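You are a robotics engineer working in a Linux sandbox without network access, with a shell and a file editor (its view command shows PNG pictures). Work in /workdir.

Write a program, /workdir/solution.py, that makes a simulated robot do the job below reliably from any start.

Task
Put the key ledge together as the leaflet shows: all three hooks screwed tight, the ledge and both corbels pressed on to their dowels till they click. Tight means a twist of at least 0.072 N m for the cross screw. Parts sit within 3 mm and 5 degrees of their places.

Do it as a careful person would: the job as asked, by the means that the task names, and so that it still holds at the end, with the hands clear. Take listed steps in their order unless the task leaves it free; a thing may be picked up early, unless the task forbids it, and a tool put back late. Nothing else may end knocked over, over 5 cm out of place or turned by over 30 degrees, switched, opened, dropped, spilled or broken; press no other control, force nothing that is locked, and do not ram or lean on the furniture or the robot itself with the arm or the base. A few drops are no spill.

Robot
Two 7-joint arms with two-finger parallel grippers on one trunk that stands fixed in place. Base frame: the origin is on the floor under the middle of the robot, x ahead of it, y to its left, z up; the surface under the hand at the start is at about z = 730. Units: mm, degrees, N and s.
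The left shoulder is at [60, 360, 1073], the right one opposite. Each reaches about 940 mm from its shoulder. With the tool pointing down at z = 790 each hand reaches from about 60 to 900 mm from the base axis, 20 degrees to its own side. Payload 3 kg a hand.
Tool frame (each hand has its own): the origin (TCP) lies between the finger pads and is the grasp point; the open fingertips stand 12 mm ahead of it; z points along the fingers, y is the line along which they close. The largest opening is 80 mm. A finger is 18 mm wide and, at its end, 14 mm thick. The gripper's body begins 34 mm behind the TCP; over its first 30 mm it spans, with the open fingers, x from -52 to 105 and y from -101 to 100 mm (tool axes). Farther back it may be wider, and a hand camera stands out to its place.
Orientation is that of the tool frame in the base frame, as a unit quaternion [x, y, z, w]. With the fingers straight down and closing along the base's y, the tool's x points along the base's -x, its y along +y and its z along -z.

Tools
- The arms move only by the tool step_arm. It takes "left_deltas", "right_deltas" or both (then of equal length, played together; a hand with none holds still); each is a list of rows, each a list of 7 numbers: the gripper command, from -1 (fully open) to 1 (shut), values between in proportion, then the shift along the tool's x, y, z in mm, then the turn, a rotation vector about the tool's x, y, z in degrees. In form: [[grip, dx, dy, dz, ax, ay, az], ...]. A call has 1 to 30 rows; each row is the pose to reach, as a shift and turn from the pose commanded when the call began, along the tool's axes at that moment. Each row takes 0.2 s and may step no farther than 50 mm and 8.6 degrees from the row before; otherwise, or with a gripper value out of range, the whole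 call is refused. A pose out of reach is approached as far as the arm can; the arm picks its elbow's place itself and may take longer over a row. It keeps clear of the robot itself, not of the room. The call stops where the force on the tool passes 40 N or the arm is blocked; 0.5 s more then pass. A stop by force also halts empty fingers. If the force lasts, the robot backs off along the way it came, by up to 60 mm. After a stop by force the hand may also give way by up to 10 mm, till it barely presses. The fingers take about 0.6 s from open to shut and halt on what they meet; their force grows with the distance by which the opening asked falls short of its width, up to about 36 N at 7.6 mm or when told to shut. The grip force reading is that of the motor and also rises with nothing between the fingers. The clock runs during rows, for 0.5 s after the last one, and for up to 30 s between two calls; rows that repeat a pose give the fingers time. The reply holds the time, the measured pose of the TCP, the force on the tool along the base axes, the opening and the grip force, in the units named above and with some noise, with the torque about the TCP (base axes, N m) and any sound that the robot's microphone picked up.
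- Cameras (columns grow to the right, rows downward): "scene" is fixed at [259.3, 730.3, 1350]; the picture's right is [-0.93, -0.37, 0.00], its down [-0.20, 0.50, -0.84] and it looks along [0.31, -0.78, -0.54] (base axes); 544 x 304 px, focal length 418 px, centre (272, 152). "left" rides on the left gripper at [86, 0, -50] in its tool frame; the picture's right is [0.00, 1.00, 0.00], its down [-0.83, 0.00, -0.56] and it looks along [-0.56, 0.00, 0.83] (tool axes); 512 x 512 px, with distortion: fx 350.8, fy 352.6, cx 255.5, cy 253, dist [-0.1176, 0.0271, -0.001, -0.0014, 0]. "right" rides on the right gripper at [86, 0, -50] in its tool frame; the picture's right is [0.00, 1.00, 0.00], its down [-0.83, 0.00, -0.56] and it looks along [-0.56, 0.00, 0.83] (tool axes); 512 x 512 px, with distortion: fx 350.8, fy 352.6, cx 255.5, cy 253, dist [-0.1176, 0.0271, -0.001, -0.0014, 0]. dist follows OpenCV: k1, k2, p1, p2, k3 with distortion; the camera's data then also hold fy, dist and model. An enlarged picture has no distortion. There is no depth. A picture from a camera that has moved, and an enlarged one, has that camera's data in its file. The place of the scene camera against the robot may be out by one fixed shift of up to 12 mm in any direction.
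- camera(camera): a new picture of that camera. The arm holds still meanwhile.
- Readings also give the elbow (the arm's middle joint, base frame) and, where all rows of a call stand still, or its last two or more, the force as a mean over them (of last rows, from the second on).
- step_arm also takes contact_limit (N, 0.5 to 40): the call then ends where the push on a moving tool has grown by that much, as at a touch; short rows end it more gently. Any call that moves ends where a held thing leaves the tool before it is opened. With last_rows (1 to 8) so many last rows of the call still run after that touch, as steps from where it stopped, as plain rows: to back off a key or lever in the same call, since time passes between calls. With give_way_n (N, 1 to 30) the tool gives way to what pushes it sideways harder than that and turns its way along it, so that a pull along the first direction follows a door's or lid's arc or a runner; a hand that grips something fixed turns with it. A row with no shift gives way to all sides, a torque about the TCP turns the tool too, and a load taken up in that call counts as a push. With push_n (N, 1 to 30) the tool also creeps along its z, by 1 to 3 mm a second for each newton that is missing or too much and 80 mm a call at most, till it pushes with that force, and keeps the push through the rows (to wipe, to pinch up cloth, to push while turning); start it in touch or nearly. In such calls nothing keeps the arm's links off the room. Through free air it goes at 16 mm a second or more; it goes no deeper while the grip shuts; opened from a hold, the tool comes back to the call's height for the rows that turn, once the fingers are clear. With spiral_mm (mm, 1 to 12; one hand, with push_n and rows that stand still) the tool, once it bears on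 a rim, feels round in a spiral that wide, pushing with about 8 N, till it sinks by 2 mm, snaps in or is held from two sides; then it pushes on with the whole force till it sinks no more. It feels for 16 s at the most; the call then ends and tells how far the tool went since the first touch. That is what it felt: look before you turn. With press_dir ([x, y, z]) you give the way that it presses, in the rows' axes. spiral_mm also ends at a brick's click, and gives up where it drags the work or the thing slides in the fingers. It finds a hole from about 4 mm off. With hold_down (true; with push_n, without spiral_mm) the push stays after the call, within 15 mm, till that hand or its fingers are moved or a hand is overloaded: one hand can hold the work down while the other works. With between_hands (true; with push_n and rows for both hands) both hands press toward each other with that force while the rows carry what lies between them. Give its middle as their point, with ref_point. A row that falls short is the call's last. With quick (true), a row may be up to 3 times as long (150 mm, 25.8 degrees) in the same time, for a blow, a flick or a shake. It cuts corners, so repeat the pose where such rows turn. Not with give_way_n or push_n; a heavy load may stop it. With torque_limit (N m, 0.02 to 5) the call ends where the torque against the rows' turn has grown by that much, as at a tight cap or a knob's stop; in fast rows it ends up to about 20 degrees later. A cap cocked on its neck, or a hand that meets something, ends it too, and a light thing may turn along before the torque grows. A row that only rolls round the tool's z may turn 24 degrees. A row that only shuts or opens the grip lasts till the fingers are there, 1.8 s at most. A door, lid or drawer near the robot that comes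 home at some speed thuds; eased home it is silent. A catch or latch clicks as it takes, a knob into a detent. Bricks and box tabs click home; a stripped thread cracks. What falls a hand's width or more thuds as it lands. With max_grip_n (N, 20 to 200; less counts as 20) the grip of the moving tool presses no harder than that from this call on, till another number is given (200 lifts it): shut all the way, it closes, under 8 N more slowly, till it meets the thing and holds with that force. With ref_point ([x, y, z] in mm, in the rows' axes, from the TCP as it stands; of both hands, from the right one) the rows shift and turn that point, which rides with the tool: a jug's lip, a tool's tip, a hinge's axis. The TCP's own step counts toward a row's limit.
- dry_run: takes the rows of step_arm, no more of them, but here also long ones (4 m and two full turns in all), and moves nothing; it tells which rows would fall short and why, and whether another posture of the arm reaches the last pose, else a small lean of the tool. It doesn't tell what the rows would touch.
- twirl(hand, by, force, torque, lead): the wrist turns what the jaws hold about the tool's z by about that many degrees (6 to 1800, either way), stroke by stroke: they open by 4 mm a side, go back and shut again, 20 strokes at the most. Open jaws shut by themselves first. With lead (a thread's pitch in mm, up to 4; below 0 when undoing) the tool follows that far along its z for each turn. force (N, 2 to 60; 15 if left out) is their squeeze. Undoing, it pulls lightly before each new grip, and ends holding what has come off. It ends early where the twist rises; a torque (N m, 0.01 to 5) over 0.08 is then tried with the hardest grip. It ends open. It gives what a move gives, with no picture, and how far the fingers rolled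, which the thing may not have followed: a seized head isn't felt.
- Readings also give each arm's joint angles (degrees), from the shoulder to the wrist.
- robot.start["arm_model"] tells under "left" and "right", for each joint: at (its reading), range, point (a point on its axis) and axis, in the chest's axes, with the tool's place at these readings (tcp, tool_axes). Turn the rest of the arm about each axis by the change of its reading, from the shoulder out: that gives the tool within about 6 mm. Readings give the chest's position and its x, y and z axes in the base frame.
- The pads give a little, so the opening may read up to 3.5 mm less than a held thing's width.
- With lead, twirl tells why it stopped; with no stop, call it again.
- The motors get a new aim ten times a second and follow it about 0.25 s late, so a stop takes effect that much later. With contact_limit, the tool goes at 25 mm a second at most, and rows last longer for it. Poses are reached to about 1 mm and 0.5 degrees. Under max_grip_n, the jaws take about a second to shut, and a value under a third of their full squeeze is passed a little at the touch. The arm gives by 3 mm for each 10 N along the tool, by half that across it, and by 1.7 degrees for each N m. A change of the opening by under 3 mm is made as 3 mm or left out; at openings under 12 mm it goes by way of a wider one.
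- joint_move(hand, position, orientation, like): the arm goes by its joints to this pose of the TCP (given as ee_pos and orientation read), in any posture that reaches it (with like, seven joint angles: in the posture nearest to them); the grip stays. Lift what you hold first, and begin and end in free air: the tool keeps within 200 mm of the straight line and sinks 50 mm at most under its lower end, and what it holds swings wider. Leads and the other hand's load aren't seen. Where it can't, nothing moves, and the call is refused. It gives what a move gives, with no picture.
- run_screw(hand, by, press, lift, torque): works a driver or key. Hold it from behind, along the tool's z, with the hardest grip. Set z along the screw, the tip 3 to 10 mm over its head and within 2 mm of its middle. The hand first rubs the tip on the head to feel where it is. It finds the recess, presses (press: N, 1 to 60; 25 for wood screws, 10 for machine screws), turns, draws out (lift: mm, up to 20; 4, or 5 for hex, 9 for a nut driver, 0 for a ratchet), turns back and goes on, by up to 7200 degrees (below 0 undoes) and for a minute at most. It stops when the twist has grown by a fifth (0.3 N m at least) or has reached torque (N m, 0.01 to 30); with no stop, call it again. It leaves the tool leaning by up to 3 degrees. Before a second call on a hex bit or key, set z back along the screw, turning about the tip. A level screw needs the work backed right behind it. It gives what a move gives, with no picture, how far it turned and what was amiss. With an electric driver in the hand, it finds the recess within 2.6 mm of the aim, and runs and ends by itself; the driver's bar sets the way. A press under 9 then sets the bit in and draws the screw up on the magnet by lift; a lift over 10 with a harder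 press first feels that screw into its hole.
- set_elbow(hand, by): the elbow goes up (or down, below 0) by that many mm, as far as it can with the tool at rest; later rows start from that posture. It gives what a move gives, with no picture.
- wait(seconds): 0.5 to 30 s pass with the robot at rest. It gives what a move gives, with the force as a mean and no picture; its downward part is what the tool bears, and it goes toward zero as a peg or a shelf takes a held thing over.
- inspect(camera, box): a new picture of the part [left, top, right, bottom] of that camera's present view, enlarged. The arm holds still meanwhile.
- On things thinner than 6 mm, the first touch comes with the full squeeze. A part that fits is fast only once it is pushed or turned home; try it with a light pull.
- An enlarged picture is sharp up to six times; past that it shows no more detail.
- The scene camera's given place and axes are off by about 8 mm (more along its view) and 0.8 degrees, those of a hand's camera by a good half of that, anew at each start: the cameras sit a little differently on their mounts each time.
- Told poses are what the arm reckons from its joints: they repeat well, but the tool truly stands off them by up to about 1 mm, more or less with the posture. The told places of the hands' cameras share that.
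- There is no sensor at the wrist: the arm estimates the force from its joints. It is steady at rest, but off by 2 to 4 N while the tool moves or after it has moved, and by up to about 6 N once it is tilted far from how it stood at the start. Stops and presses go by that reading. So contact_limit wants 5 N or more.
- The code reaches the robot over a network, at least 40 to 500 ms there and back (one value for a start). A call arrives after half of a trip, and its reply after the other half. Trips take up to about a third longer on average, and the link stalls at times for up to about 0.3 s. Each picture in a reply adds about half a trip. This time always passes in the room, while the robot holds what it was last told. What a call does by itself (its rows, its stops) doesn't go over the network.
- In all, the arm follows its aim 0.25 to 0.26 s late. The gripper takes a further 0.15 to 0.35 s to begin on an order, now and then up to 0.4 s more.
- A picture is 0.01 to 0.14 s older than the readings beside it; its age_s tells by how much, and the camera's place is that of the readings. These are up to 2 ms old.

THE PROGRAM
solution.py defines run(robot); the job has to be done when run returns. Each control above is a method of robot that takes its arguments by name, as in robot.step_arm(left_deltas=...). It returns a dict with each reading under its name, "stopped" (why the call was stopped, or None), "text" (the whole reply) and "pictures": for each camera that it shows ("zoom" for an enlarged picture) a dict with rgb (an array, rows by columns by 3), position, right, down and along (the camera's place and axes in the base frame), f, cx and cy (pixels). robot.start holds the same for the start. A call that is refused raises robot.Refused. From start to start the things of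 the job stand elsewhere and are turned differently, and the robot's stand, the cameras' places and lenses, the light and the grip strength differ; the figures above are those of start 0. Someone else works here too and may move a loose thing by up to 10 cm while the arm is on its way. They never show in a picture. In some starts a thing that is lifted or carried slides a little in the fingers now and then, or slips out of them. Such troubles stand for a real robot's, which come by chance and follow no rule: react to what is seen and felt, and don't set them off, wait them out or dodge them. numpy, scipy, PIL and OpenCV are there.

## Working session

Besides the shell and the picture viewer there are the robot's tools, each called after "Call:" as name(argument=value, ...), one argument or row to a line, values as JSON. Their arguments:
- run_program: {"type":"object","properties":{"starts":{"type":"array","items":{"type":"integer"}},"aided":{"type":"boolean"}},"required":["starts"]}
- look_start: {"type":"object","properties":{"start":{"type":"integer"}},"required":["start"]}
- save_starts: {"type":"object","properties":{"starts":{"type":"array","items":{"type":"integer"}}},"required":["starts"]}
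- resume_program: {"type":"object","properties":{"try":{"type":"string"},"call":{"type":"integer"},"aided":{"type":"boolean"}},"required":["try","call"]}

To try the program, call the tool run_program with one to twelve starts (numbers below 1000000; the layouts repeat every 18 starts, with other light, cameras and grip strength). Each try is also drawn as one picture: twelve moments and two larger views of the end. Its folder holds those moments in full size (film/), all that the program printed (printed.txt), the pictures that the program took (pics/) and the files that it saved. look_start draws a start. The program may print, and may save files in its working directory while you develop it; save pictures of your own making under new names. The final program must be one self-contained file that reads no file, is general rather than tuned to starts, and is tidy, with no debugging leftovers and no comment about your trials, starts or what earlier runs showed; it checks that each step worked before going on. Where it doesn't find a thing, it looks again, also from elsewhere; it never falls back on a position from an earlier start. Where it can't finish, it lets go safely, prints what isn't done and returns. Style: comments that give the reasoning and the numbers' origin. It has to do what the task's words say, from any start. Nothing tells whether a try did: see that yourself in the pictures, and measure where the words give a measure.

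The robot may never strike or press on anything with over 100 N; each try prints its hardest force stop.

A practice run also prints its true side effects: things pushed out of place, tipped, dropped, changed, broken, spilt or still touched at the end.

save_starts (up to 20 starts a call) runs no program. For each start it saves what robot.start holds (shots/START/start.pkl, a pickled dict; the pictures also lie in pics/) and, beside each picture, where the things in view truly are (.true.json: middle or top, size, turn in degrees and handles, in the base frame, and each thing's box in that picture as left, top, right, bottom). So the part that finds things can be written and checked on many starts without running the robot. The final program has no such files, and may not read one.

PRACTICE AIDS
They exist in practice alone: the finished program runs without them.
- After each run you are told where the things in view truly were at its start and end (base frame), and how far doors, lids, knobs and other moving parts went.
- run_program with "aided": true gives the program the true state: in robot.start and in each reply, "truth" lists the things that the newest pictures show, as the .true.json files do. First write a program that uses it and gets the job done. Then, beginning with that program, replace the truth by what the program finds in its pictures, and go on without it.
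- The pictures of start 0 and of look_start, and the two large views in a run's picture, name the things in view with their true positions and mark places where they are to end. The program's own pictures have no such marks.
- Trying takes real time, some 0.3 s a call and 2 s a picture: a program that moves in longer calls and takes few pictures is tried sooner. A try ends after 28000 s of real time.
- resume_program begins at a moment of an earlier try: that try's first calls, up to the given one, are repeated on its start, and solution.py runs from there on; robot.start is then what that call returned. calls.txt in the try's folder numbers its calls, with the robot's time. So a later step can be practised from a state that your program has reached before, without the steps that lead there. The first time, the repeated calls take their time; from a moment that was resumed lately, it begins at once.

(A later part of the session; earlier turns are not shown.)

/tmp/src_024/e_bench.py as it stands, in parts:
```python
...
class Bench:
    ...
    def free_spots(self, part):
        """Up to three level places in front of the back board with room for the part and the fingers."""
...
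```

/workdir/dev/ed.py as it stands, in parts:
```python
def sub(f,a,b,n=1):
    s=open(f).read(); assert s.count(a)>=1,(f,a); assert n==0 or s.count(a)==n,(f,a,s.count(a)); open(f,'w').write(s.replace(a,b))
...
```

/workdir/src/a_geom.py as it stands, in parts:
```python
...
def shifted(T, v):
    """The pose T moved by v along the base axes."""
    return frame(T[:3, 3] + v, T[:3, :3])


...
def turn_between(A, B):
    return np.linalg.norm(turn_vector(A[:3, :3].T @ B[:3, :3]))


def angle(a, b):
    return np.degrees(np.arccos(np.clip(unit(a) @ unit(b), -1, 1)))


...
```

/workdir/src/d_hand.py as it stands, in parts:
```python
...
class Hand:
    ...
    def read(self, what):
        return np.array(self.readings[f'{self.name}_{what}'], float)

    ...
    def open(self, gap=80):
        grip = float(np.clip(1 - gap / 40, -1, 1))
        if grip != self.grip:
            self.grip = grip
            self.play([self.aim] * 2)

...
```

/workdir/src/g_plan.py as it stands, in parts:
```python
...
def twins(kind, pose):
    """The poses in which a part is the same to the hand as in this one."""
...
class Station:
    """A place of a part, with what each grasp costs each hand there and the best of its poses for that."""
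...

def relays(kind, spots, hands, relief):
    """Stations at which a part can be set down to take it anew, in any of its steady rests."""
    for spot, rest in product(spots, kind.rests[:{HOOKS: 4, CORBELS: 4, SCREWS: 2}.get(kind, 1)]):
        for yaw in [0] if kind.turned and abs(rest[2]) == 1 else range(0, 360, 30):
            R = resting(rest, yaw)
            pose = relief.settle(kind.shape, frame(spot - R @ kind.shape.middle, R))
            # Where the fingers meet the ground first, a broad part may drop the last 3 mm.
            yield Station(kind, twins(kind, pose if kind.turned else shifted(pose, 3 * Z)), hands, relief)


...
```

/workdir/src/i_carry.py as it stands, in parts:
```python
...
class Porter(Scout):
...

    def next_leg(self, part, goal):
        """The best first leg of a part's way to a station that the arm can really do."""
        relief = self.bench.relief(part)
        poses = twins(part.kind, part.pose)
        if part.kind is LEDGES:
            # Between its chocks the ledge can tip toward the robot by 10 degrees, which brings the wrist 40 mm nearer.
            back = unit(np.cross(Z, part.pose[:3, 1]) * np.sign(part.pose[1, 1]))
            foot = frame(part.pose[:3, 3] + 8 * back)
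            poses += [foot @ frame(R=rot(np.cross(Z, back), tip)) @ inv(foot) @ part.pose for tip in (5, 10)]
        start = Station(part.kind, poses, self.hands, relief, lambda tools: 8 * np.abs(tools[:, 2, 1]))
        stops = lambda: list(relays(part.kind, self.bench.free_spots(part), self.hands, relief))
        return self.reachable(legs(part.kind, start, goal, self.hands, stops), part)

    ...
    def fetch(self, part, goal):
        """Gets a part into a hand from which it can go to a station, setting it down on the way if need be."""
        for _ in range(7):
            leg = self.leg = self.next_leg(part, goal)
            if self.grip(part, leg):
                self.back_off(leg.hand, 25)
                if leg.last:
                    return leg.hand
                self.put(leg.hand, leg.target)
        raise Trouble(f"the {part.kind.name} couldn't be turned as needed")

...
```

```bash
cd /workdir; cat src/c_view.py src/e_bench.py; cat dev/fake.py | head -220
```

```text
# ------------------------------------------------------------------- pictures

EDGE_FLOOR = 2.5  # tone levels per pixel; grain and soft shadows stay below it


class View:
    """A hand camera's picture, with the pose of the tool that carried it."""

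    def __init__(self, picture, tool, mount, gap):
        self.rgb = np.ascontiguousarray(picture['rgb'])
        self.tool, self.mount, self.gap = tool, mount, gap
        self.focal = np.array([picture['f'], picture.get('fy', picture['f'])], float)
        self.centre = np.array([picture['cx'], picture['cy']], float)
        self.dist = np.array(picture.get('dist', np.zeros(5)), float)
        self.size = np.array(self.rgb.shape[1::-1])
        # On a root scale an edge in the shade counts nearly as much as a lit one.
        self.tones = cv2.GaussianBlur(16 * np.sqrt(self.rgb.astype(np.float32) + 4), (0, 0), 0.7)

    @property
    def pose(self):
        return self.tool @ self.mount

    @property
    def eye(self):
        return self.pose[:3, 3]

    @property
    def fingers(self):
        return fingers_at(self.tool, self.gap)

    def pixels(self, local):
        """Pixels of points given in the camera's frame."""
        x, y = (local[..., k] / np.maximum(local[..., 2], 1.0) for k in (0, 1))
        k1, k2, p1, p2, k3 = self.dist
        r2 = np.minimum(x * x + y * y, 2.0)
        radial = 1 + r2 * (k1 + r2 * (k2 + r2 * k3))
        bent = np.stack([x * radial + 2 * p1 * x * y + p2 * (r2 + 2 * x * x),
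                         y * radial + p1 * (r2 + 2 * y * y) + 2 * p2 * x * y], axis=-1)
        return bent * self.focal + self.centre

    def project(self, points):
        return self.pixels(apply(inv(self.pose), points))

    def on_level(self, pixels, z):
        """The points at height z that these pixels show."""
        K = np.array([[self.focal[0], 0, self.centre[0]], [0, self.focal[1], self.centre[1]], [0, 0, 1]])
        flat = cv2.undistortPoints(np.array(pixels, float).reshape(-1, 1, 2), K, self.dist)[:, 0]
        rays = np.c_[flat, np.ones(len(flat))] @ self.pose[:3, :3].T
        return self.eye + rays * ((z - self.eye[2]) / np.minimum(rays[:, 2], -1e-3))[:, None]

    def scale(self, point):
        """Pixels per mm at a point."""
        return self.focal[0] / max(apply(inv(self.pose), point)[2], 20.0)

    def inside(self, pixels, margin=2):
        return np.all((pixels >= margin) & (pixels <= self.size - 1 - margin), axis=-1)

    @staticmethod
    def sample(image, pixels):
        pixels = pixels.astype(np.float32)
        return cv2.remap(image, pixels[..., 0], pixels[..., 1], cv2.INTER_LINEAR,
                         borderMode=cv2.BORDER_REPLICATE)

    def visible(self, shape, pose, others=(), camera=None):
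        """The shape's lines (in its own frame) that this picture should show."""
        camera = self.pose if camera is None else camera
        eye = camera[:3, 3]
        points, tangents = shape.lines(apply(inv(pose), eye))
        keep = self.inside(self.pixels(apply(inv(camera) @ pose, points)), 4)
        points, tangents = points[keep], tangents[keep]
        for other, place in others:
            if len(points):
                keep = ~other.hides(apply(inv(place), eye), apply(inv(place) @ pose, points))
                points, tangents = points[keep], tangents[keep]
        return points, tangents

    def edges(self, at, run, reach):
        """For lines through the pixels at, along run: the offset to the best edge within
        reach (pixels) across each, the direction across, and that edge's strength."""
        across = run[:, ::-1] * (1, -1)
        steps = np.arange(-np.ceil(reach) - 2, np.ceil(reach) + 3)
        probe = at[:, None] + steps[:, None] * across[:, None]
        tones = sum(self.sample(self.tones, probe + k * run[:, None]) for k in (-1.5, 0, 1.5)) / 3
        rise = np.linalg.norm(tones[:, 2:] - tones[:, :-2], axis=2) / 2
        peak = (rise[:, 1:-1] >= rise[:, :-2]) & (rise[:, 1:-1] >= rise[:, 2:])
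        near = np.exp(-0.5 * (steps[2:-2] / (0.6 * reach)) ** 2)
        worth = peak * near * rise[:, 1:-1] / (rise[:, 1:-1] + 8)
        i, k = np.arange(len(at)), worth.argmax(axis=1)
        a, b, c = rise[i, k], rise[i, k + 1], rise[i, k + 2]
        offset = steps[k + 2] + np.clip(0.5 * (a - c) / np.minimum(a - 2 * b + c, -1e-6), -0.5, 0.5)
        return offset, across, b * (worth[i, k] > 0)


def fit(sights, slack, reaches):
    """Finds the parameters x that lay models' lines on the edges in pictures.

    Each sight is (view, shape, place, others): place(x) gives the poses of the
    shape and of the camera, others are solids that may hide it. slack is how far
    from zero each parameter may be expected; reaches are the search widths in mm,
    wide to narrow. Gives x and, per sight, the lines that found an edge and all lines."""
    x, stiff = np.zeros(len(slack)), 1 / np.asarray(slack, float) ** 2
    for reach_mm in reaches:
        H, g, tally = np.diag(stiff), -stiff * x, np.zeros((len(sights), 2))
        for n, (view, shape, place, others) in enumerate(sights):
            pose, camera = place(x)
            points, tangents = view.visible(shape, pose, others, camera)
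            if len(points) < 4:
                continue
            seen = inv(camera) @ pose
            local = apply(seen, points)
            scale = view.focal[0] / max(np.median(local[:, 2]), 20.0)
            reach = max(reach_mm * scale, 1.8)
            at = view.pixels(local)
            run = unit(view.pixels(apply(seen, points + 0.2 * tangents)) - at)
            miss, across, strength = view.edges(at, run, reach)
            J = np.zeros((len(at), len(x)))
            for k, step in enumerate(0.01 * np.eye(len(x))):
                pose_k, camera_k = place(x + step)
                moved = view.pixels(apply(inv(camera_k) @ pose_k, points)) - at
                J[:, k] = np.sum(moved * across, axis=1) / 0.01
            sure = np.clip((strength - 0.6 * EDGE_FLOOR) / (2 * EDGE_FLOOR), 0, 1)
            # Neighbouring points err alike, hence no less than 1.5 pixels each.
            weight = sure / (1 + (miss / (0.4 * reach)) ** 2) / max(1.5, 0.3 * reach) ** 2
            H += J.T @ (J * weight[:, None])
            g += J.T @ (miss * weight)
            tally[n] = np.sum((strength > EDGE_FLOOR) & (np.abs(miss) < max(1.0, 0.4 * scale))), len(at)
        x = x + np.linalg.solve(H, g)
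    return x, tally


Fit = namedtuple('Fit', 'pose share length')


def refine(views, shape, pose, slack, reaches, others=(), about=None):
    """The shape's pose fitted to the views, the share of its lines that found an edge, and their length.

    slack (mm and degrees) is along and about the axes of the frame about;
    by default those are the base axes through the shape's middle."""
    if about is None:
        about = frame(apply(pose, shape.middle))
    rest = inv(about) @ pose
    sights = [(view, shape, lambda x, camera=view.pose: (about @ nudge(x) @ rest, camera),
               view.fingers + list(others)) for view in views]
    x, tally = fit(sights, slack, reaches)
    found, lines = tally.sum(axis=0)
    return Fit(about @ nudge(x) @ rest, found / max(lines, 12), lines * shape.spacing)


# ---------------------------------------------------------------------- bench

class Relief:
    """The height of the highest solid over each square millimetre of the table."""

    CORNER, SIZE = np.array([200, -750]), np.array([1000, 1500])

    def __init__(self, table, flat, holes, tall):
        self.grown = {0: np.full(self.SIZE, table, np.float32)}
        self.pile(flat)
        for floor in holes:
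            cv2.circle(self.grown[0], self.cells(floor)[::-1].tolist(), 5, float(floor[2]), -1)
        self.pile(tall)

    def pile(self, solids):
        heights = self.grown[0]
        for shape, pose in solids:
            for corners, planes in zip(shape.pieces, shape.planes):
                cells = self.cells(apply(pose, corners))
                (i0, j0), (i1, j1) = cells.min(axis=0), cells.max(axis=0) + 1
                x, y = np.mgrid[i0:i1, j0:j1] + self.CORNER[:, None, None]
                top, bottom = np.full(x.shape, np.inf), np.full(x.shape, -np.inf)
                for normal, offset in zip(planes[:, :3] @ pose[:3, :3].T, planes[:, 3]):
                    level = ((normal @ pose[:3, 3] - offset - x * normal[0] - y * normal[1])
                             / np.copysign(max(abs(normal[2]), 1e-6), normal[2]))
                    top, bottom = ((top, np.maximum(bottom, level)) if np.signbit(normal[2])
                                   else (np.minimum(top, level), bottom))
                heights[i0:i1, j0:j1] = np.maximum(heights[i0:i1, j0:j1], np.where(top >= bottom, top, 0))

    def cells(self, points):
        return np.clip(np.rint(points[..., :2] - self.CORNER), 0, self.SIZE - 1).astype(int)

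    def height(self, points, beside=0):
        """Of the highest solid within that many mm beside each point."""
        if beside not in self.grown:
            self.grown[beside] = cv2.dilate(self.grown[0], disc(beside))
        cells = self.cells(points)
        return self.grown[beside][cells[..., 0], cells[..., 1]]

    def room(self, points, beside=0):
        """How far a set of points could sink."""
        return (points[..., 2] - self.height(points, beside)).min(axis=-1)

    def settle(self, shape, pose):
        return shifted(pose, -Z * self.room(apply(pose, shape.skin)))


class Part:
    """A thing that the robot can move. It lies at a pose, rides in a hand or sits on the back board."""

    def __init__(self, kind, pose=None):
        self.kind, self.shape = kind, kind.shape
        self.pose = pose    # where it was last seen
        self.lost = pose is None
        self.seat = None    # its pose on the back board


class Bench:
    """What is known of the things on the table."""

    def __init__(self, mat, board):
        self.mat, self.board = mat, board
        self.leaflet = None
        self.parts = []
        self.reliefs = {}

    def place_of(self, part):
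        return part.pose if part.seat is None else self.board @ part.seat

    def flat(self):
        return [(MAT, self.mat), (BOARD, self.board)]

    def tall(self, *without):
        return [(part.shape, self.place_of(part)) for part in self.parts if not part.lost and part not in without]

    def solids(self, *without):
        return self.flat() + self.tall(*without) + [(LEAFLET, self.leaflet)]

    def relief_of(self, tall):
        key = np.round([pose for _, pose in self.flat() + tall], 3).tobytes()
        if key not in self.reliefs:
            holes = np.vstack([apply(self.mat, STRIP_HOLES), apply(self.board, SCREW_HOLES)])
            self.reliefs = {key: Relief(self.mat[2, 3] - MAT_HEIGHT, self.flat(), holes, tall)}
        return self.reliefs[key]

    def ground(self):
        return self.relief_of([])

    def relief(self, *without):
        return self.relief_of(self.tall(*without) + [(LEAFLET, self.leaflet), (WALLS, self.mat)])

    def free_spots(self, part):
        """Up to three level places in front of the back board with room for the part and the fingers."""
        relief = self.relief(part)
        radius = part.shape.size / 2 + 4
        around = grid(radius + 40, 4)
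        distance = np.linalg.norm(around, axis=1)
        spots = apply(self.mat, [(x, y, 0) for x in (-105, -120, -215, -290) for y in range(-225, 226, 15)])
        heights = relief.height(spots[:, None] + around, 1) - relief.height(spots)[:, None]
        level = np.abs(heights[:, distance < (radius if part.kind is not SCREWS else 6)]).max(axis=1) < 1
        level &= relief.height(spots) < self.mat[2, 3] + 10
        room = np.where(heights > 1, distance, radius + 40).min(axis=1) + 2 * (relief.height(spots) - self.mat[2, 3])
        chosen = []
        for n in np.argsort(0.1 * np.abs(spots[:, 1]) - room):
            if level[n] and len(chosen) < 3 and all(np.linalg.norm(spots[n] - other) > 70 for other in chosen):
                chosen.append(spots[n])
        return chosen
# crude offline stand-in for the robot, to catch logic errors: python3 dev/fake.py START [slip_at_call ...]
import sys, os, json, pickle, shutil
sys.path.insert(0,'/workdir'); s=int(sys.argv[1]); SLIPS=[int(a) for a in sys.argv[2:]]
d=f'/tmp/fake_start{s}'; shutil.rmtree(d,ignore_errors=True); os.makedirs(d); os.chdir(d)
import solution as S
from solution import *
rng=np.random.default_rng(s)
def truth(s):
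    p=f'/workdir/runs/022_start{s}/views.pkl'
    if os.path.exists(p): return pickle.load(open(p,'rb'))['truth']
    seen={}
    for c in ['scene','left','right']:
        for t in json.load(open(f'/workdir/shots/{s}/pics/000_{c}.true.json'))['things']: seen[(t['name'],tuple(t['centre']))]=t
    return list(seen.values())
class Fake:
    class Refused(Exception): pass
    def __init__(f):
        f.start=pickle.load(open(f'/workdir/shots/{s}/start.pkl','rb')); T=truth(s); f.t=0; f.grips=0
        f.B=B=frame([t for t in T if t['name']=='back board'][0]['centre'][:2]+[738]); f.fixed=[(MAT,B),(BOARD,B),(LEAFLET,B@frame((190,0,-8)))]
        f.ground=Relief(730,f.fixed[:2],[],[]); f.things=[[LEDGES,B@frame((120,0,0))],[DRIVERS,B@frame((-4,-290,12),resting(DRIVERS.rests[0],0))]]
        for k,n in ((HOOKS,3),(SCREWS,3),(CORBELS,2)):
            L=[t for t in T if t['name'].split()[-1]==k.name]
            L+=[dict(centre=apply(B,(-100,-170-40*i,0)),yaw=0,tilt=0) for i in range(n-len(L))]
            for t in L:
                R=resting(k.rests[1 if t['tilt']>75 else 0],t['yaw']+90+(160 if k is SCREWS else 0)); f.things.append([k,f.ground.settle(k.shape,frame(np.array(t['centre'])-R@k.shape.middle,R))])
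        f.h={n:Hand(f,n,dict(f.start)) for n in ('left','right')}
        for h in f.h.values(): h.T,h.g,h.thing,h.age=h.pose,80,None,0; h.q=h.read('joint angles')
    def reply(f,stopped=None,pictures={},text=''):
        r=dict(stopped=stopped,heard='snap'*('click' in text),text=text+(f'stopped: {stopped}' if stopped else ''),time=round(f.t,1),pictures=pictures)
        for n,h in f.h.items(): r.update({n+'_ee_pos':h.T[:3,3].tolist(),n+'_orientation':Rotation.from_matrix(h.T[:3,:3]).as_quat().tolist(),n+'_finger_gap':h.g,n+'_force':[0,0,0],n+'_joint angles':h.q.tolist()})
        return r
    def floor(f,th):
        k,p=th
        for seat in SEATS.get(k,()):
            if np.linalg.norm((f.B@seat-p)[:2,3])<(5 if k is HOOKS else 2.5): return (apply(p,k.shape.corners)[:,2].min() if k is HOOKS else p[2,3])-(f.B@seat)[2,3]
        if k is SCREWS and any(np.linalg.norm((f.B@seat-p)[:2,3])<9 for seat in SEATS[k]): return p[2,3]-758
        return f.ground.room(apply(p,k.shape.skin))
    def drop(f,h,scatter=False):
        th=h.thing; h.thing=None
        if any(o.thing is th for o in f.h.values()): return
        if scatter:
            th[1]=frame(th[1][:3,3]+rng.normal(0,15,3),resting(th[0].rests[0 if th[0] in (LEDGES,DRIVERS) else rng.integers(2)],rng.uniform(0,360)))
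            if abs(th[1][0,3]-f.B[0,3])<85: th[1][0,3]=f.B[0,3]-200
        if th[0] is HOOKS and th[1][2,2]>.96: th[1]=min([frame(th[1][:3,3],swing(th[1][:3,2],Z)@th[1][:3,:3])]+[shifted(f.B@s_,Z) for s_ in SEATS[HOOKS] if np.linalg.norm((f.B@s_-th[1])[:2,3])<3],key=lambda p:p[2,3])
        th[1]=shifted(th[1],-Z*f.floor(th)); log('   FAKE dropped',th[0].name,th[1][:3,3]-f.B[:3,3],th[1][2,:3])
    def step_arm(f,contact_limit=None,push_n=None,**kw):
        n='left' if 'left_deltas' in kw else 'right'; h=f.h[n]; rows=np.array(kw[n+'_deltas']); T0=h.T; prev=frame(); f.t+=.7+.2*len(rows)
        assert len(rows)<=30
        for r in rows:
            N=nudge(r[1:])
            if np.linalg.norm((N-prev)[:3,3])>50 or turn_between(N,prev)>8.6: raise f.Refused('row too long')
            prev=N; old=h.T; h.T=T0@N; want=40*(1-r[0])
            h.q=h.arm.follow(h.q,h.T); h.arm.wall=f.B[1,3]-600; m=h.arm.margins(h.q,h.T,100)
            if m.min()<-6: log('   FAKE BUG margin',n,h.q,m); return f.reply('blocked')
            if h.thing:
                h.thing[1]=h.T@h.rel; low=f.floor(h.thing)
                if push_n: low=-low
                if low<-.3 and h.T[2,3]<old[2,3] or push_n:
                    h.T=shifted(h.T,-f.floor(h.thing)*Z); h.thing[1]=h.T@h.rel; return f.reply('contact',text='sound: a click\n'*bool(push_n or (contact_limit or 0)>20))
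                h.age+=1
                if h.age==22 and f.grips in SLIPS: f.drop(h,True); h.g=0; return f.reply('the held thing left the tool')
                if want>h.g: f.drop(h); h.g=want
            elif want<h.g:
                for th in f.things:
                    p=apply(inv(h.T)@th[1],th[0].shape.skin); m=(abs(p[:,0])<8.7)&(p[:,2]>-6.4)&(p[:,2]<12)&(abs(p[:,1])<h.g/2)
                    if m.any() and np.ptp(p[m,1])>want:
                        h.thing,h.g,h.age=th,np.ptp(p[m,1])-.5,0; h.rel=inv(h.T)@th[1]; f.grips+=1; break
                else: h.g=want
            else: h.g=want
            low=f.ground.room(apply(h.T,np.vstack([finger_points(h.g),PALM_POINTS])))
            if low<0: h.T=shifted(h.T,-low*Z); return f.reply('contact' if contact_limit else 'force')
        return f.reply()
    def set_elbow(f,hand,by): h=f.h[hand]; h.q=h.arm.raised(h.q); f.t+=1.5; return f.reply()
    def wait(f,seconds): f.t+=seconds; return f.reply()
    def run_screw(f,hand,**kw):
        f.t+=60; tip=apply(f.h[hand].thing[1],DRIVER_TIP*Z); th=min(f.things,key=lambda t:np.linalg.norm(t[1][:3,3]-tip)+100*(t[0] is not SCREWS)); log('   FAKE tip',tip-th[1][:3,3])
        low=738+20-18; th[1][2,3]=max(low,th[1][2,3]-3); h=f.h[hand]; h.T=shifted(h.T,Z*(th[1][2,3]+19-tip[2])); h.thing[1]=h.T@h.rel
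        return f.reply(FAKE_TIGHT if th[1][2,3]==low else None,text='turned: 800\n')
    def camera(f,camera,box=None):
        h=f.h[camera]; C=h.T@h.mount; p={**f.start['pictures'][camera],'position':C[:3,3],'right':C[:3,0],'down':C[:3,1],'along':C[:3,2]}; f.t+=.3
        if box:
            k=512/(box[2]-box[0]); p.update(f=p['f']*k,fy=p['fy']*k,cx=(p['cx']-box[0])*k,cy=(p['cy']-box[1])*k,dist=np.zeros(5))
        im=p['rgb']=np.full((512,512,3),(200,170,120),np.uint8); v=View(p,h.T,h.mount,h.g)
        m=np.mgrid[0:512,0:512][::-1].reshape(2,-1).T[::1]; m=np.stack(np.meshgrid(np.arange(0,512,4),np.arange(0,512,4)),-1).reshape(-1,2)
        q=apply(inv(f.B),v.on_level(m,738)); blue=((q[:,0]>-157)&(q[:,0]<147)&(abs(q[:,1])<337)).reshape(128,128)
        w=cv2.GaussianBlur(cv2.resize(blue.astype(np.float32),(512,512)),(0,0),14 if box else 3)[...,None]; im[:]=im*(1-w)+w*np.array((110,130,190))
        items=f.fixed+[(k.shape,p_) for k,p_ in f.things]
        for sh,po in items+[(PADS[a],h.T@frame(a*h.g/2*Y)) for a in (1,-1)]:
            pts,tan=v.visible(sh,po,[o for o in items if o[1] is not po and o[0] is not MAT and np.linalg.norm(o[1][:3,3]-po[:3,3])<(o[0].size+sh.size)/2+60]+v.fingers if sh.pieces else ())
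            e=np.stack([apply(po,pts+k*sh.spacing*tan) for k in (-.5,.5)],1)
            if len(e): cv2.polylines(im,list(np.rint(v.project(e)*16).astype(np.int32)),False,(30,30,30),1,cv2.LINE_AA,4)
        return f.reply(pictures={'zoom' if box else camera:p})
    def inspect(f,camera,box): return f.camera(camera,box)
FAKE_TIGHT='the twist has grown'
f=Fake(); S.run(f)
print(s,'FAKE END',[(k.name[0],(p[:3,3]-f.B[:3,3]).round().tolist()) for k,p in f.things]); os.system('grep -E "TROUBLE|Error|BUG|^ +[0-9]+ end" log.txt | cut -c1-200')
```

```bash
cd /workdir; cat src/f_find.py; cat dev/rec.py dev/j1.py dev/x2.py dev/fk.sh dev/mk.sh dev/lg.sh
```

```text
# -------------------------------------------------------------------- finding

class EdgeMap:
    """For eight directions, how surely such an edge lies within slack (mm, near a point) of
    each pixel of a view. The lines of known solids are left out."""

    def __init__(self, view, point, slack, known=()):
        self.view = view
        self.shrink = min(1.0, 3 / (slack * view.scale(point)))
        tones = cv2.resize(view.tones, None, fx=self.shrink, fy=self.shrink, interpolation=cv2.INTER_AREA)
        self.size = np.array(tones.shape[1::-1])
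        gx, gy = cv2.Sobel(tones, -1, 1, 0) / 8, cv2.Sobel(tones, -1, 0, 1) / 8
        xx, xy, yy = (gx * gx).sum(axis=2), (gx * gy).sum(axis=2), (gy * gy).sum(axis=2)
        sure = np.clip((np.sqrt(xx + yy) - EDGE_FLOOR) / (1.5 * EDGE_FLOOR), 0, 1)
        twice = np.arctan2(2 * xy, xx - yy)
        for shape, pose in known:
            points, tangents = view.visible(shape, pose)
            ends = np.stack([apply(pose, points + k * shape.spacing * tangents) for k in (-0.5, 0.5)], axis=1)
            cv2.polylines(sure, list(np.rint(view.project(ends) * self.shrink).astype(np.int32)), False, 0, 4)
        reach = disc(max(1, round(0.6 * slack * view.scale(point) * self.shrink)))
        self.layers = np.array([cv2.GaussianBlur(cv2.dilate(
            sure * np.maximum(np.cos(twice - k * np.pi / 4), 0), reach), (0, 0), 1) for k in range(8)])
        self.layers[:, [0, -1]] = self.layers[:, :, [0, -1]] = 0.5  # what lies outside tells nothing

    def rate(self, shape, pose, shifts, others=()):
        """For the shape at pose plus each shift: mm of its lines that meet an edge, less those that don't."""
        middle = shifts[len(shifts) // 2]
        pose, shifts = shifted(pose, middle), shifts - middle
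        points, tangents = self.view.visible(shape, pose, others)
        stride = 1 + len(points) // 80
        points, tangents = apply(pose, points[::stride]), tangents[::stride] @ pose[:3, :3].T
        at = self.view.project(points)
        layer = np.rint(heading(self.view.project(points + tangents) - at) / 22.5 + 4).astype(int) % 8
        if np.abs(shifts).max() > 30:
            at = self.view.project(points + shifts[:, None])
        else:  # a short shift moves all of the shape alike in the picture
            centre = apply(pose, shape.middle)
            at = at + (self.view.project(centre + shifts) - self.view.project(centre))[:, None]
        return (2 * self.look_up(self.layers, at, layer) - 1).sum(axis=1) * stride * shape.spacing

    def look_up(self, layers, pixels, layer):
        cells = ((pixels + 0.5) * self.shrink).astype(int)
        return layers[layer, np.clip(cells[..., 1], 0, self.size[1] - 1), np.clip(cells[..., 0], 0, self.size[0] - 1)]


def grid(reach, step, axes=(X, Y)):
    steps = np.arange(-(reach // step), reach // step + 1) * step
    return np.array(list(product(steps, repeat=len(axes)))) @ np.array(axes)


def search(views, shape, poses, shifts, slack, others=()):
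    """Of the poses, each with all shifts, the one whose lines lie best on the views' edges."""
    maps = [EdgeMap(view, poses[0][:3, 3], slack) for view in views]
    rates = np.array([sum(m.rate(shape, pose, shifts, m.view.fingers + list(others)) for m in maps) for pose in poses])
    i, j = np.unravel_index(rates.argmax(), rates.shape)
    return shifted(poses[i], shifts[j])


def find_board(views, table):
    """The back board, which lies about the middle of the blue mat; None if it isn't seen."""
    ground = np.stack(np.broadcast_arrays(*np.mgrid[300:1150:4, -750:750:4], table + MAT_HEIGHT), axis=-1)
    blueness = np.zeros(ground.shape[:2])
    for view in views:
        pixels = view.project(ground)
        red, _, blue = view.sample(cv2.blur(view.rgb, (3, 3)), pixels).astype(float).transpose(2, 0, 1)
        blueness = np.maximum(blueness, view.inside(pixels) * blue / (red + 3))
    # How blue the mat looks depends on the light: take the limit that gives it its true size.
    boxes = []
    for limit in (1.0, 1.1, 1.25, 1.5):
        mask = cv2.morphologyEx((blueness > limit).astype(np.uint8), cv2.MORPH_OPEN, disc(2))
        count, labels, stats, _ = cv2.connectedComponentsWithStats(cv2.morphologyEx(mask, cv2.MORPH_CLOSE, disc(4)))
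        if count > 1:
            cells = ground[labels == 1 + stats[1:, cv2.CC_STAT_AREA].argmax()]
            middle, size, yaw = cv2.minAreaRect(cells[:, :2].astype(np.float32))
            boxes.append((np.abs(np.sort(size) - MAT_SIZE).sum(), middle, yaw + 90 * (size[0] > size[1])))
    if not boxes or min(boxes)[0] > 150:
        return None
    _, middle, yaw = min(boxes)
    poses = [frame([*middle, table + MAT_HEIGHT], rot(Z, yaw + flip + turn))
             for flip in (0, 180) for turn in range(-6, 7, 2)]
    board = search(views, BOARD, poses, grid(60, 5), 7)
    shares = [refine([view], BOARD, board, [6, 6, 1, 0.5, 0.5, 1], [10, 8, 6, 4, 3, 2, 1.5])[1] for view in views]
    return board if max(shares) > 0.6 else None


def covered(view, solids):
    """The pixels that show these solids or lie just beside them."""
    mask = np.zeros(view.rgb.shape[:2], np.uint8)
    for shape, pose in solids:
        outlines = [shape.skin] if len(shape.pieces) == 1 else shape.pieces
        for local in (apply(inv(view.pose) @ pose, outline) for outline in outlines):
            local = local[local[:, 2] > 0.7 * np.hypot(local[:, 0], local[:, 1])]
            if len(local) > 2:
                cv2.fillConvexPoly(mask, cv2.convexHull(view.pixels(local).astype(np.int32)), 1)
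    return cv2.dilate(mask, disc(6))


def guesses(kind, rests, spot, ground):
    """Ways in which a part may rest with its middle over a spot: flat, or tipped down a step in the ground."""
    around = grid(30, 3)
    heights = ground.height(spot + around)
    slope = np.linalg.lstsq(around[:, :2], heights - heights.mean(), rcond=None)[0]
    tips = [np.eye(3)]
    if np.linalg.norm(slope) > 0.05:
        tips.append(rot(np.cross(Z, np.r_[-slope, 0]), 16))
    for rest in rests:
        standing = kind.turned and abs(rest[2]) == 1
        yaws = np.arange(0, 360, min(20, 750 / kind.shape.size))
        for yaw, tip in [(0, tips[0])] if standing else product(yaws, tips):
            R = tip @ resting(rest, yaw)
            yield frame(spot - R @ kind.shape.middle, R)


def identify(maps, kind, rests, spot, ground, others):
    """The best fit of a kind of part somewhere about a spot."""
    shape, views = kind.shape, [m.view for m in maps]
    reach = min(0.5 * shape.size, 12 + 0.3 * shape.size)
    shifts, rated = grid(reach, max(2, reach / 8)), []
    for pose in guesses(kind, rests, spot, ground):
        feet = apply(pose, np.vstack([shape.corners[::1 + len(shape.corners) // 80], shape.skin[::11]]))
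        feet = feet[np.argsort(feet[:, 2])[:60]]
        settled = shifts - np.outer(ground.room(feet + shifts[:, None]), Z)
        rates = sum(m.rate(shape, pose, settled) for m in maps)
        rated.append((rates.max(), shifted(pose, settled[rates.argmax()])))
    rated.sort(key=lambda pair: -pair[0])
    sharp = max(0.5, 1.6 / max(view.scale(spot) for view in views))
    return max((refine(views, shape, pose, [3, 3, 1.5, 4, 4, 4], np.geomspace(min(4, reach / 4), sharp, 6), others)
                for _, pose in rated[:6 if kind.turned else 3]), key=worth)


def worth(match):
    """Of fits that match equally well, the one that explains more is the better."""
    return (match.share - 0.45) * match.length


def convincing(kind, match):
    return match.share > 0.62 and worth(match) > (25 if kind is SCREWS else 150)


def classify(maps, kinds, spot, ground, solids):
    """The kind of part that best explains the edges about a spot, and its fit."""
    probes = spot + grid(20, 10) - 8 * Z
    others = [(shape, pose) for shape, pose in solids
              if any(shape.hides(apply(inv(pose), m.view.eye), apply(inv(pose), probes)).any() for m in maps)]
    offers = []
    for rests in (slice(1), slice(1, None)):  # most parts stand upright
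        for kind in kinds:
            chosen = kind.rests[rests] if kind is not SCREWS else kind.rests * (not rests.start)
            if chosen:
                offers.append((kind, identify(maps, kind, chosen, spot, ground, others)))
        kind, match = max(offers, key=lambda offer: worth(offer[1]))
        if convincing(kind, match) and match.share > 0.7:
            break
    DEBUG('classify', spot, [f'{k.name} {f.share:.2f} {worth(f):.0f}' for k, f in offers])
    return kind, match


def find_parts(views, wanted, area, ground, flat, tall, closer):
    """Looks for the wanted kinds of part (a list) on the area (points); yields (kind, pose) pairs.

    A loose part shows as a spot where edges of several directions meet in all views, and which
    none of the known solids explains. Things may lie on the flat ones; the tall ones hide them.
    closer(spot) gives enlarged views of a spot that these don't show well enough."""
    wanted, tall = list(wanted), list(tall)
    area = area * (1, 1, 0) + np.outer(ground.height(area) + 12, Z)
    maps = [EdgeMap(view, view.on_level(view.centre, area[0, 2])[0], 3.5, flat) for view in views]
    crossings = [np.minimum(m.layers[:4], m.layers[4:]).max(axis=0) for m in maps]
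    pixels = [view.project(area) for view in views]
    untried, changed = np.ones(len(area), bool), True
    for _ in range(2 * len(wanted) + 5):
        if changed:
            busy, seen = np.zeros((2, len(maps), len(area)), np.float32)
            for k, (m, crossing, at) in enumerate(zip(maps, crossings, pixels)):
                free = 1 - cv2.resize(covered(m.view, m.view.fingers + tall), m.size.tolist())
                seen[k] = m.view.inside(at, 6) * m.look_up(free[None], at, 0)
                busy[k] = m.look_up(cv2.GaussianBlur(crossing * free, (0, 0), 2)[None], at, 0)
            activity, changed = (busy * seen).sum(axis=0) / (seen.sum(axis=0) + 0.7), False
        n = (activity * untried).argmax()
        if not wanted or activity[n] * untried[n] < 0.15:
            return
        spot, distance = area[n], np.linalg.norm((area - area[n])[:, :2], axis=1)
        untried &= distance > 12
        # The big parts keep the ring round their busiest spot busy as well; a screw doesn't.
        ring = activity[(distance > 14) & (distance < 35)]
        kinds = [kind for kind in dict.fromkeys(wanted) if kind is SCREWS or ring.max() > 0.15]
        if not kinds:
            continue
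        best = sorted((m for m, shows in zip(maps, seen) if shows[n]), key=lambda m: -m.view.scale(spot))[:4]
        kind, match = classify(best, kinds, spot, ground, flat + tall)
        if kind is SCREWS or not convincing(kind, match):
            if match.share < 0.42:
                continue
            spot = apply(match.pose, kind.shape.middle)
            close = [EdgeMap(view, spot, 1.5 if kind is SCREWS else 3) for view in closer(spot, kind)]
            kind, match = classify(close or best, [kind], spot, ground, flat + tall)
        skin = apply(match.pose, kind.shape.skin)
        if convincing(kind, match) and all(shape.distance(apply(inv(pose), skin)).min() > -3 for shape, pose in tall):
            yield kind, match.pose
            wanted.remove(kind)
            tall.append((kind.shape, match.pose))
            untried &= kind.shape.distance(apply(inv(match.pose), area)) > 6
            changed = True


# ---- dev only
import pickle, time, traceback, os
np.set_printoptions(suppress=True, precision=2, linewidth=170)
LOG = []
REPLAY = None  # (tape file, calls)
LIMIT, CPU_LIMIT = 600, 400  # seconds of real and of processor time for a test
T0 = time.time()
def log(*a):
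    with open('log.txt', 'a') as f: f.write(f'{time.time()-T0:5.0f} ' + ' '.join(str(x) for x in a) + '\n')
class TimeUp(BaseException): pass
def time_up(*a): raise TimeUp()
def pack(r):
    return {**r, 'pictures': {k: {**p, 'rgb': cv2.imencode('.png', p['rgb'])[1]} for k, p in (r.get('pictures') or {}).items()}}
def unpack(r):
    return {**r, 'pictures': {k: {**p, 'rgb': p['rgb'] if p['rgb'].ndim == 3 else cv2.imdecode(p['rgb'], 1)} for k, p in (r.get('pictures') or {}).items()}}
def vpack(v):
    d = dict(v.__dict__); d.pop('tones'); d['rgb'] = cv2.imencode('.png', v.rgb)[1]; return d
class Recorder:
    def __init__(s, robot):
        s.robot, s.start, s.Refused, s.tape, s.old = robot, robot.start, robot.Refused, [], []
        if REPLAY:
            s.start, old = pickle.load(open(REPLAY[0], 'rb')); s.old = old[:REPLAY[1]]
        s.truth = s.start.get('truth'); s.t = 0
    def __getattr__(s, name):
        def f(**kw):
            n = len(s.tape)
            if n < len(s.old) and s.old[n][0] != name:
                if name in ('step_arm', 'dry_run'):
                    log('replay: extra', name, n); return dict([r for m, k, r in s.tape if m == name and not isinstance(r, str)][-1])
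                while n < len(s.old) and s.old[n][0] in ('step_arm', 'dry_run'): log('replay: skipped', n + 1); s.tape.append(s.old[n]); n += 1
            if n < len(s.old):
                if s.old[n][0] != name: raise RuntimeError(f'replay differs at {n+1}: {s.old[n][0]} vs {name}')
                r = s.old[n][2]
                if isinstance(r, str): s.tape.append(s.old[n]); raise s.Refused(r)
                if n + 1 == len(s.old): log('---- live from here')
            else:
                try: r = getattr(s.robot, name)(**kw)
                except s.robot.Refused as e:
                    s.tape.append((name, kw, str(e))); log('REFUSED', name, e); raise
            s.tape.append((name, kw, r if n < len(s.old) else pack(r)))
            if r.get('truth'): s.truth = r['truth']
            s.t = r.get('time') or s.t
            extra = [l for l in r['text'].split('\n') if not l.startswith(('time:', 'left_', 'right_', 'chest ', 'truth', 'taken')) and 'joints allow' not in l and 'every row is in reach' not in l and 'cy of its own' not in l]
            extra = [l for l in extra if l]
            if extra and name not in ('camera', 'inspect'): log(f'  [{len(s.tape)} {name} t={r.get("time")}]', ' | '.join(extra)[:500].replace("; the commanded pose now lies on the row's line, as far along as the tool got", ''))
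            return unpack(r)
        return f
def dump(name, view, items, others=()):
    im = np.ascontiguousarray(view.rgb[:, :, ::-1]).copy()
    for shape, pose in items:
        p, t = view.visible(shape, pose, view.fingers + list(others))
        if len(p):
            for u in view.project(apply(pose, p)):
                cv2.circle(im, (int(round(u[0] * 16)), int(round(u[1] * 16))), 12, (0, 255, 0), -1, cv2.LINE_AA, 4)
    dump.n = getattr(dump, 'n', 0) + 1
    cv2.imwrite(f'd{dump.n:03d}_{name}.jpg', im)
def recorded(main):
    def run(robot):
        import signal, threading
        guard = threading.Timer(LIMIT + 200, os._exit, [3]); guard.daemon = True; guard.start()
        try:
            signal.signal(signal.SIGALRM, time_up); signal.signal(signal.SIGPROF, time_up)
            signal.setitimer(signal.ITIMER_REAL, LIMIT); signal.setitimer(signal.ITIMER_PROF, CPU_LIMIT)
        except ValueError: log('no signals')
        rec = Recorder(robot)
        try: main(rec)
        except (Exception, TimeUp): log(traceback.format_exc()); print(traceback.format_exc()[-200:])
        signal.setitimer(signal.ITIMER_REAL, 0); signal.setitimer(signal.ITIMER_PROF, 0); guard.cancel()
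        log('end; robot time', rec.t, 'cpu', round(time.process_time()))
        pickle.dump((rec.start, rec.tape), open('tape.pkl', 'wb'))
    return run
START=int(os.getcwd().split('start')[-1].split('_')[0]) if 'start' in os.getcwd() else -1
REC=[None]
def fmt(x):
    if isinstance(x,(float,np.floating)): return f'{x:.2f}'
    if isinstance(x,tuple): return ' '.join(map(fmt,x))
    return str(x)
def DEBUG(*a,view=None,show=(),trouble=None):
    if view is not None: dump(str(a[0]).replace(' ','_'),view,show)
    log(f't{REC[0].t:.0f}',*map(fmt,a),f'#{dump.n}' if view is not None else '')
    if trouble is not None and not isinstance(trouble,Trouble): log('BUG',traceback.format_exc())
    if a[0] in ('DONE','TROUBLE'): true('hook','screw','corbel','ledge','screwdriver','board')
def true(*names):
    if REC[0].truth: log('   TRUE',' '.join(f"{t['name'].split()[-1][:6]}{tuple(round(c) for c in t['centre'])}y{t['yaw']:.0f}t{t['tilt']:.0f}".replace(' ','') for t in REC[0].truth if t['name'].split()[-1] in names and t['name']!='work board'))
plain_run=run
LIMIT,CPU_LIMIT=3600,900
def main(robot):
    REC[0]=robot; plain_run(robot)
run=recorded(main)
#!/bin/bash
# fk.sh "0" "6 3" ... : two at a time
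export OMP_NUM_THREADS=1 OPENBLAS_NUM_THREADS=1
printf '%s\n' "$@" | xargs -P2 -I{} sh -c 'timeout 540 python3 /workdir/dev/fake.py {} 2>&1 | grep -v "^Trouble" | tail -14 | cut -c1-330'
#!/bin/bash
cd /workdir; cat src/[a-z]_*.py dev/rec.py "$@" > solution.py; python3 -c "import solution"
#!/bin/bash
# lg.sh run start [from_t to_t]
sed -e "s,stops so far: [0-9]*\, the hardest at [0-9]* N,," -e 's/^ *[0-9]* //' -e 's/ contact: the push on the tool grew by/ contact/' -e 's/(the readings are from after the stop)//' -e 's/; the commanded pose is now the measured one//' -e 's/  */ /g' -e 's/\[ /[/g' -e 's/ \]/]/g' /workdir/runs/$1_start$2/log.txt | sed -e "s,hardest press of base\, trunk or arm so far: [0-9]* N |,," -e "s,stops so far: [0-9]*,," -e "s,\] *|* *$,]," | grep -v "\] *$ " | grep -v -E "^ \[[0-9]+ [a-z_]+ t=[0-9.None]*\] *$" | awk -v a=${3:-0} -v b=${4:-99999} '/^t[0-9]+ /{t=substr($1,2)+0} t>=a&&t<=b' | cut -c1-${W:-230}
```

```bash
cd /workdir; cat dev/ed.py; cat > /tmp/e1.py <<'EOF'
exec(open('dev/ed.py').read())
sub('src/i_carry.py','''    def next_leg(self, part, goal):
        """The best first leg of a part's way to a station that the arm can really do."""''','''    def next_leg(self, part, goal, been):
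        """The best first leg of a part's way to a station that the arm can really do; not back to where it has been."""''')
sub('src/i_carry.py','''        stops = lambda: list(relays(part.kind, self.bench.free_spots(part), self.hands, relief))
''','''        stops = lambda: list(relays(part.kind, self.bench.free_spots(part), self.hands, relief, been))
''')
sub('src/i_carry.py','''        for _ in range(7):
            leg = self.leg = self.next_leg(part, goal)
''','''        been = []
        for _ in range(7):
            been.append(part.pose)
            leg = self.leg = self.next_leg(part, goal, been)
''')
sub('src/g_plan.py','''def relays(kind, spots, hands, relief):''','''def alike(kind, a, b):
    turn = angle(a[:3, 2], b[:3, 2]) if kind.turned else turn_between(a, b)
    return turn < 20 and np.linalg.norm((a - b)[:3, 3]) < 30


def relays(kind, spots, hands, relief, been):''')
sub('src/g_plan.py','''            # Where the fingers meet the ground first, a broad part may drop the last 3 mm.
            yield Station(kind, twins(kind, pose if kind.turned else shifted(pose, 3 * Z)), hands, relief)
''','''            if not any(alike(kind, pose, other) for other in been):
                # Where the fingers meet the ground first, a broad part may drop the last 3 mm.
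                yield Station(kind, twins(kind, pose if kind.turned else shifted(pose, 3 * Z)), hands, relief)
''')
EOF
python3 /tmp/e1.py; dev/mk.sh dev/j1.py dev/x2.py; time dev/fk.sh "0" "14"
```

```text
def sub(f,a,b,n=1):
    s=open(f).read(); assert s.count(a)>=1,(f,a); assert n==0 or s.count(a)==n,(f,a,s.count(a)); open(f,'w').write(s.replace(a,b))
def between(f,a,b,new):
    s=open(f).read(); assert s.count(a)==1,(f,a,s.count(a)); i=s.index(a); j=s.index(b,i+1) if b else len(s); open(f,'w').write(s[:i]+new+s[j:])
   16 t217 TROUBLE the hook isn't down in its pocket 
   19 t333 TROUBLE the hook isn't down in its pocket 
   38 t1127 TROUBLE the left arm can't go that way 
   38 t1133 TROUBLE the left arm can't go that way 
   38 t1135 TROUBLE the left arm can't go that way 
   38 t1137 TROUBLE the left arm can't go that way 
   38 t1139 TROUBLE the left arm can't go that way 
   38 t1140 TROUBLE the left arm can't go that way 
   39 t1140 TROUBLE the left arm can't go that way 
   39 t1140 TROUBLE the left arm can't go that way 
   39 end; robot time 1140.5 cpu 38
Not done: press 1 corbel(s) on; press the ledge on.
0 FAKE END [('l', [120.0, 0.0, 0.0]), ('s', [-3.0, -290.0, 13.0]), ('h', [-24.0, -95.0, 16.0]), ('h', [-24.0, 95.0, 16.0]), ('h', [-24.0, 0.0, 16.0]), ('s', [-11.0, 95.0, 2.0]), ('s', [-11.0, -0.0, 2.0]), ('s', [-10.0, -95.0, 2.0]), ('c', [-289.0, 31.0, -8.0]), ('c', [14.0, 172.0, 19.0])]
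   79 t841 TROUBLE a hook has left its pocket 
   80 t914 TROUBLE the hook isn't down in its pocket 
   82 t978 TROUBLE the hook isn't down in its pocket 
   94 t1761 TROUBLE the ledge doesn't sit in the hand as it should 
   96 t1822 TROUBLE the right arm didn't get there (contact) 
  104 t1896 TROUBLE the ledge doesn't sit in the hand as it should 
  106 t1963 TROUBLE the ledge doesn't sit in the hand as it should 
  106 t1966 TROUBLE the right arm can't go that way 
  106 t1967 TROUBLE the right arm can't go that way 
  106 t1968 TROUBLE the right arm can't go that way 
  106 t1969 TROUBLE the right arm can't go that way 
  106 end; robot time 1969.4 cpu 105
Not done: press the ledge on.
14 FAKE END [('l', [65.0, -68.0, 86.0]), ('s', [-5.0, -289.0, 13.0]), ('h', [-24.0, 0.0, 16.0]), ('h', [-24.0, 95.0, 16.0]), ('h', [-24.0, -95.0, 16.0]), ('s', [-11.0, 0.0, 2.0]), ('s', [-11.0, 95.0, 2.0]), ('s', [-10.0, -95.0, 2.0]), ('c', [13.0, -172.0, 19.0]), ('c', [13.0, 173.0, 19.0])]
real	1m46.750s
user	2m22.795s
sys	0m1.278s
```

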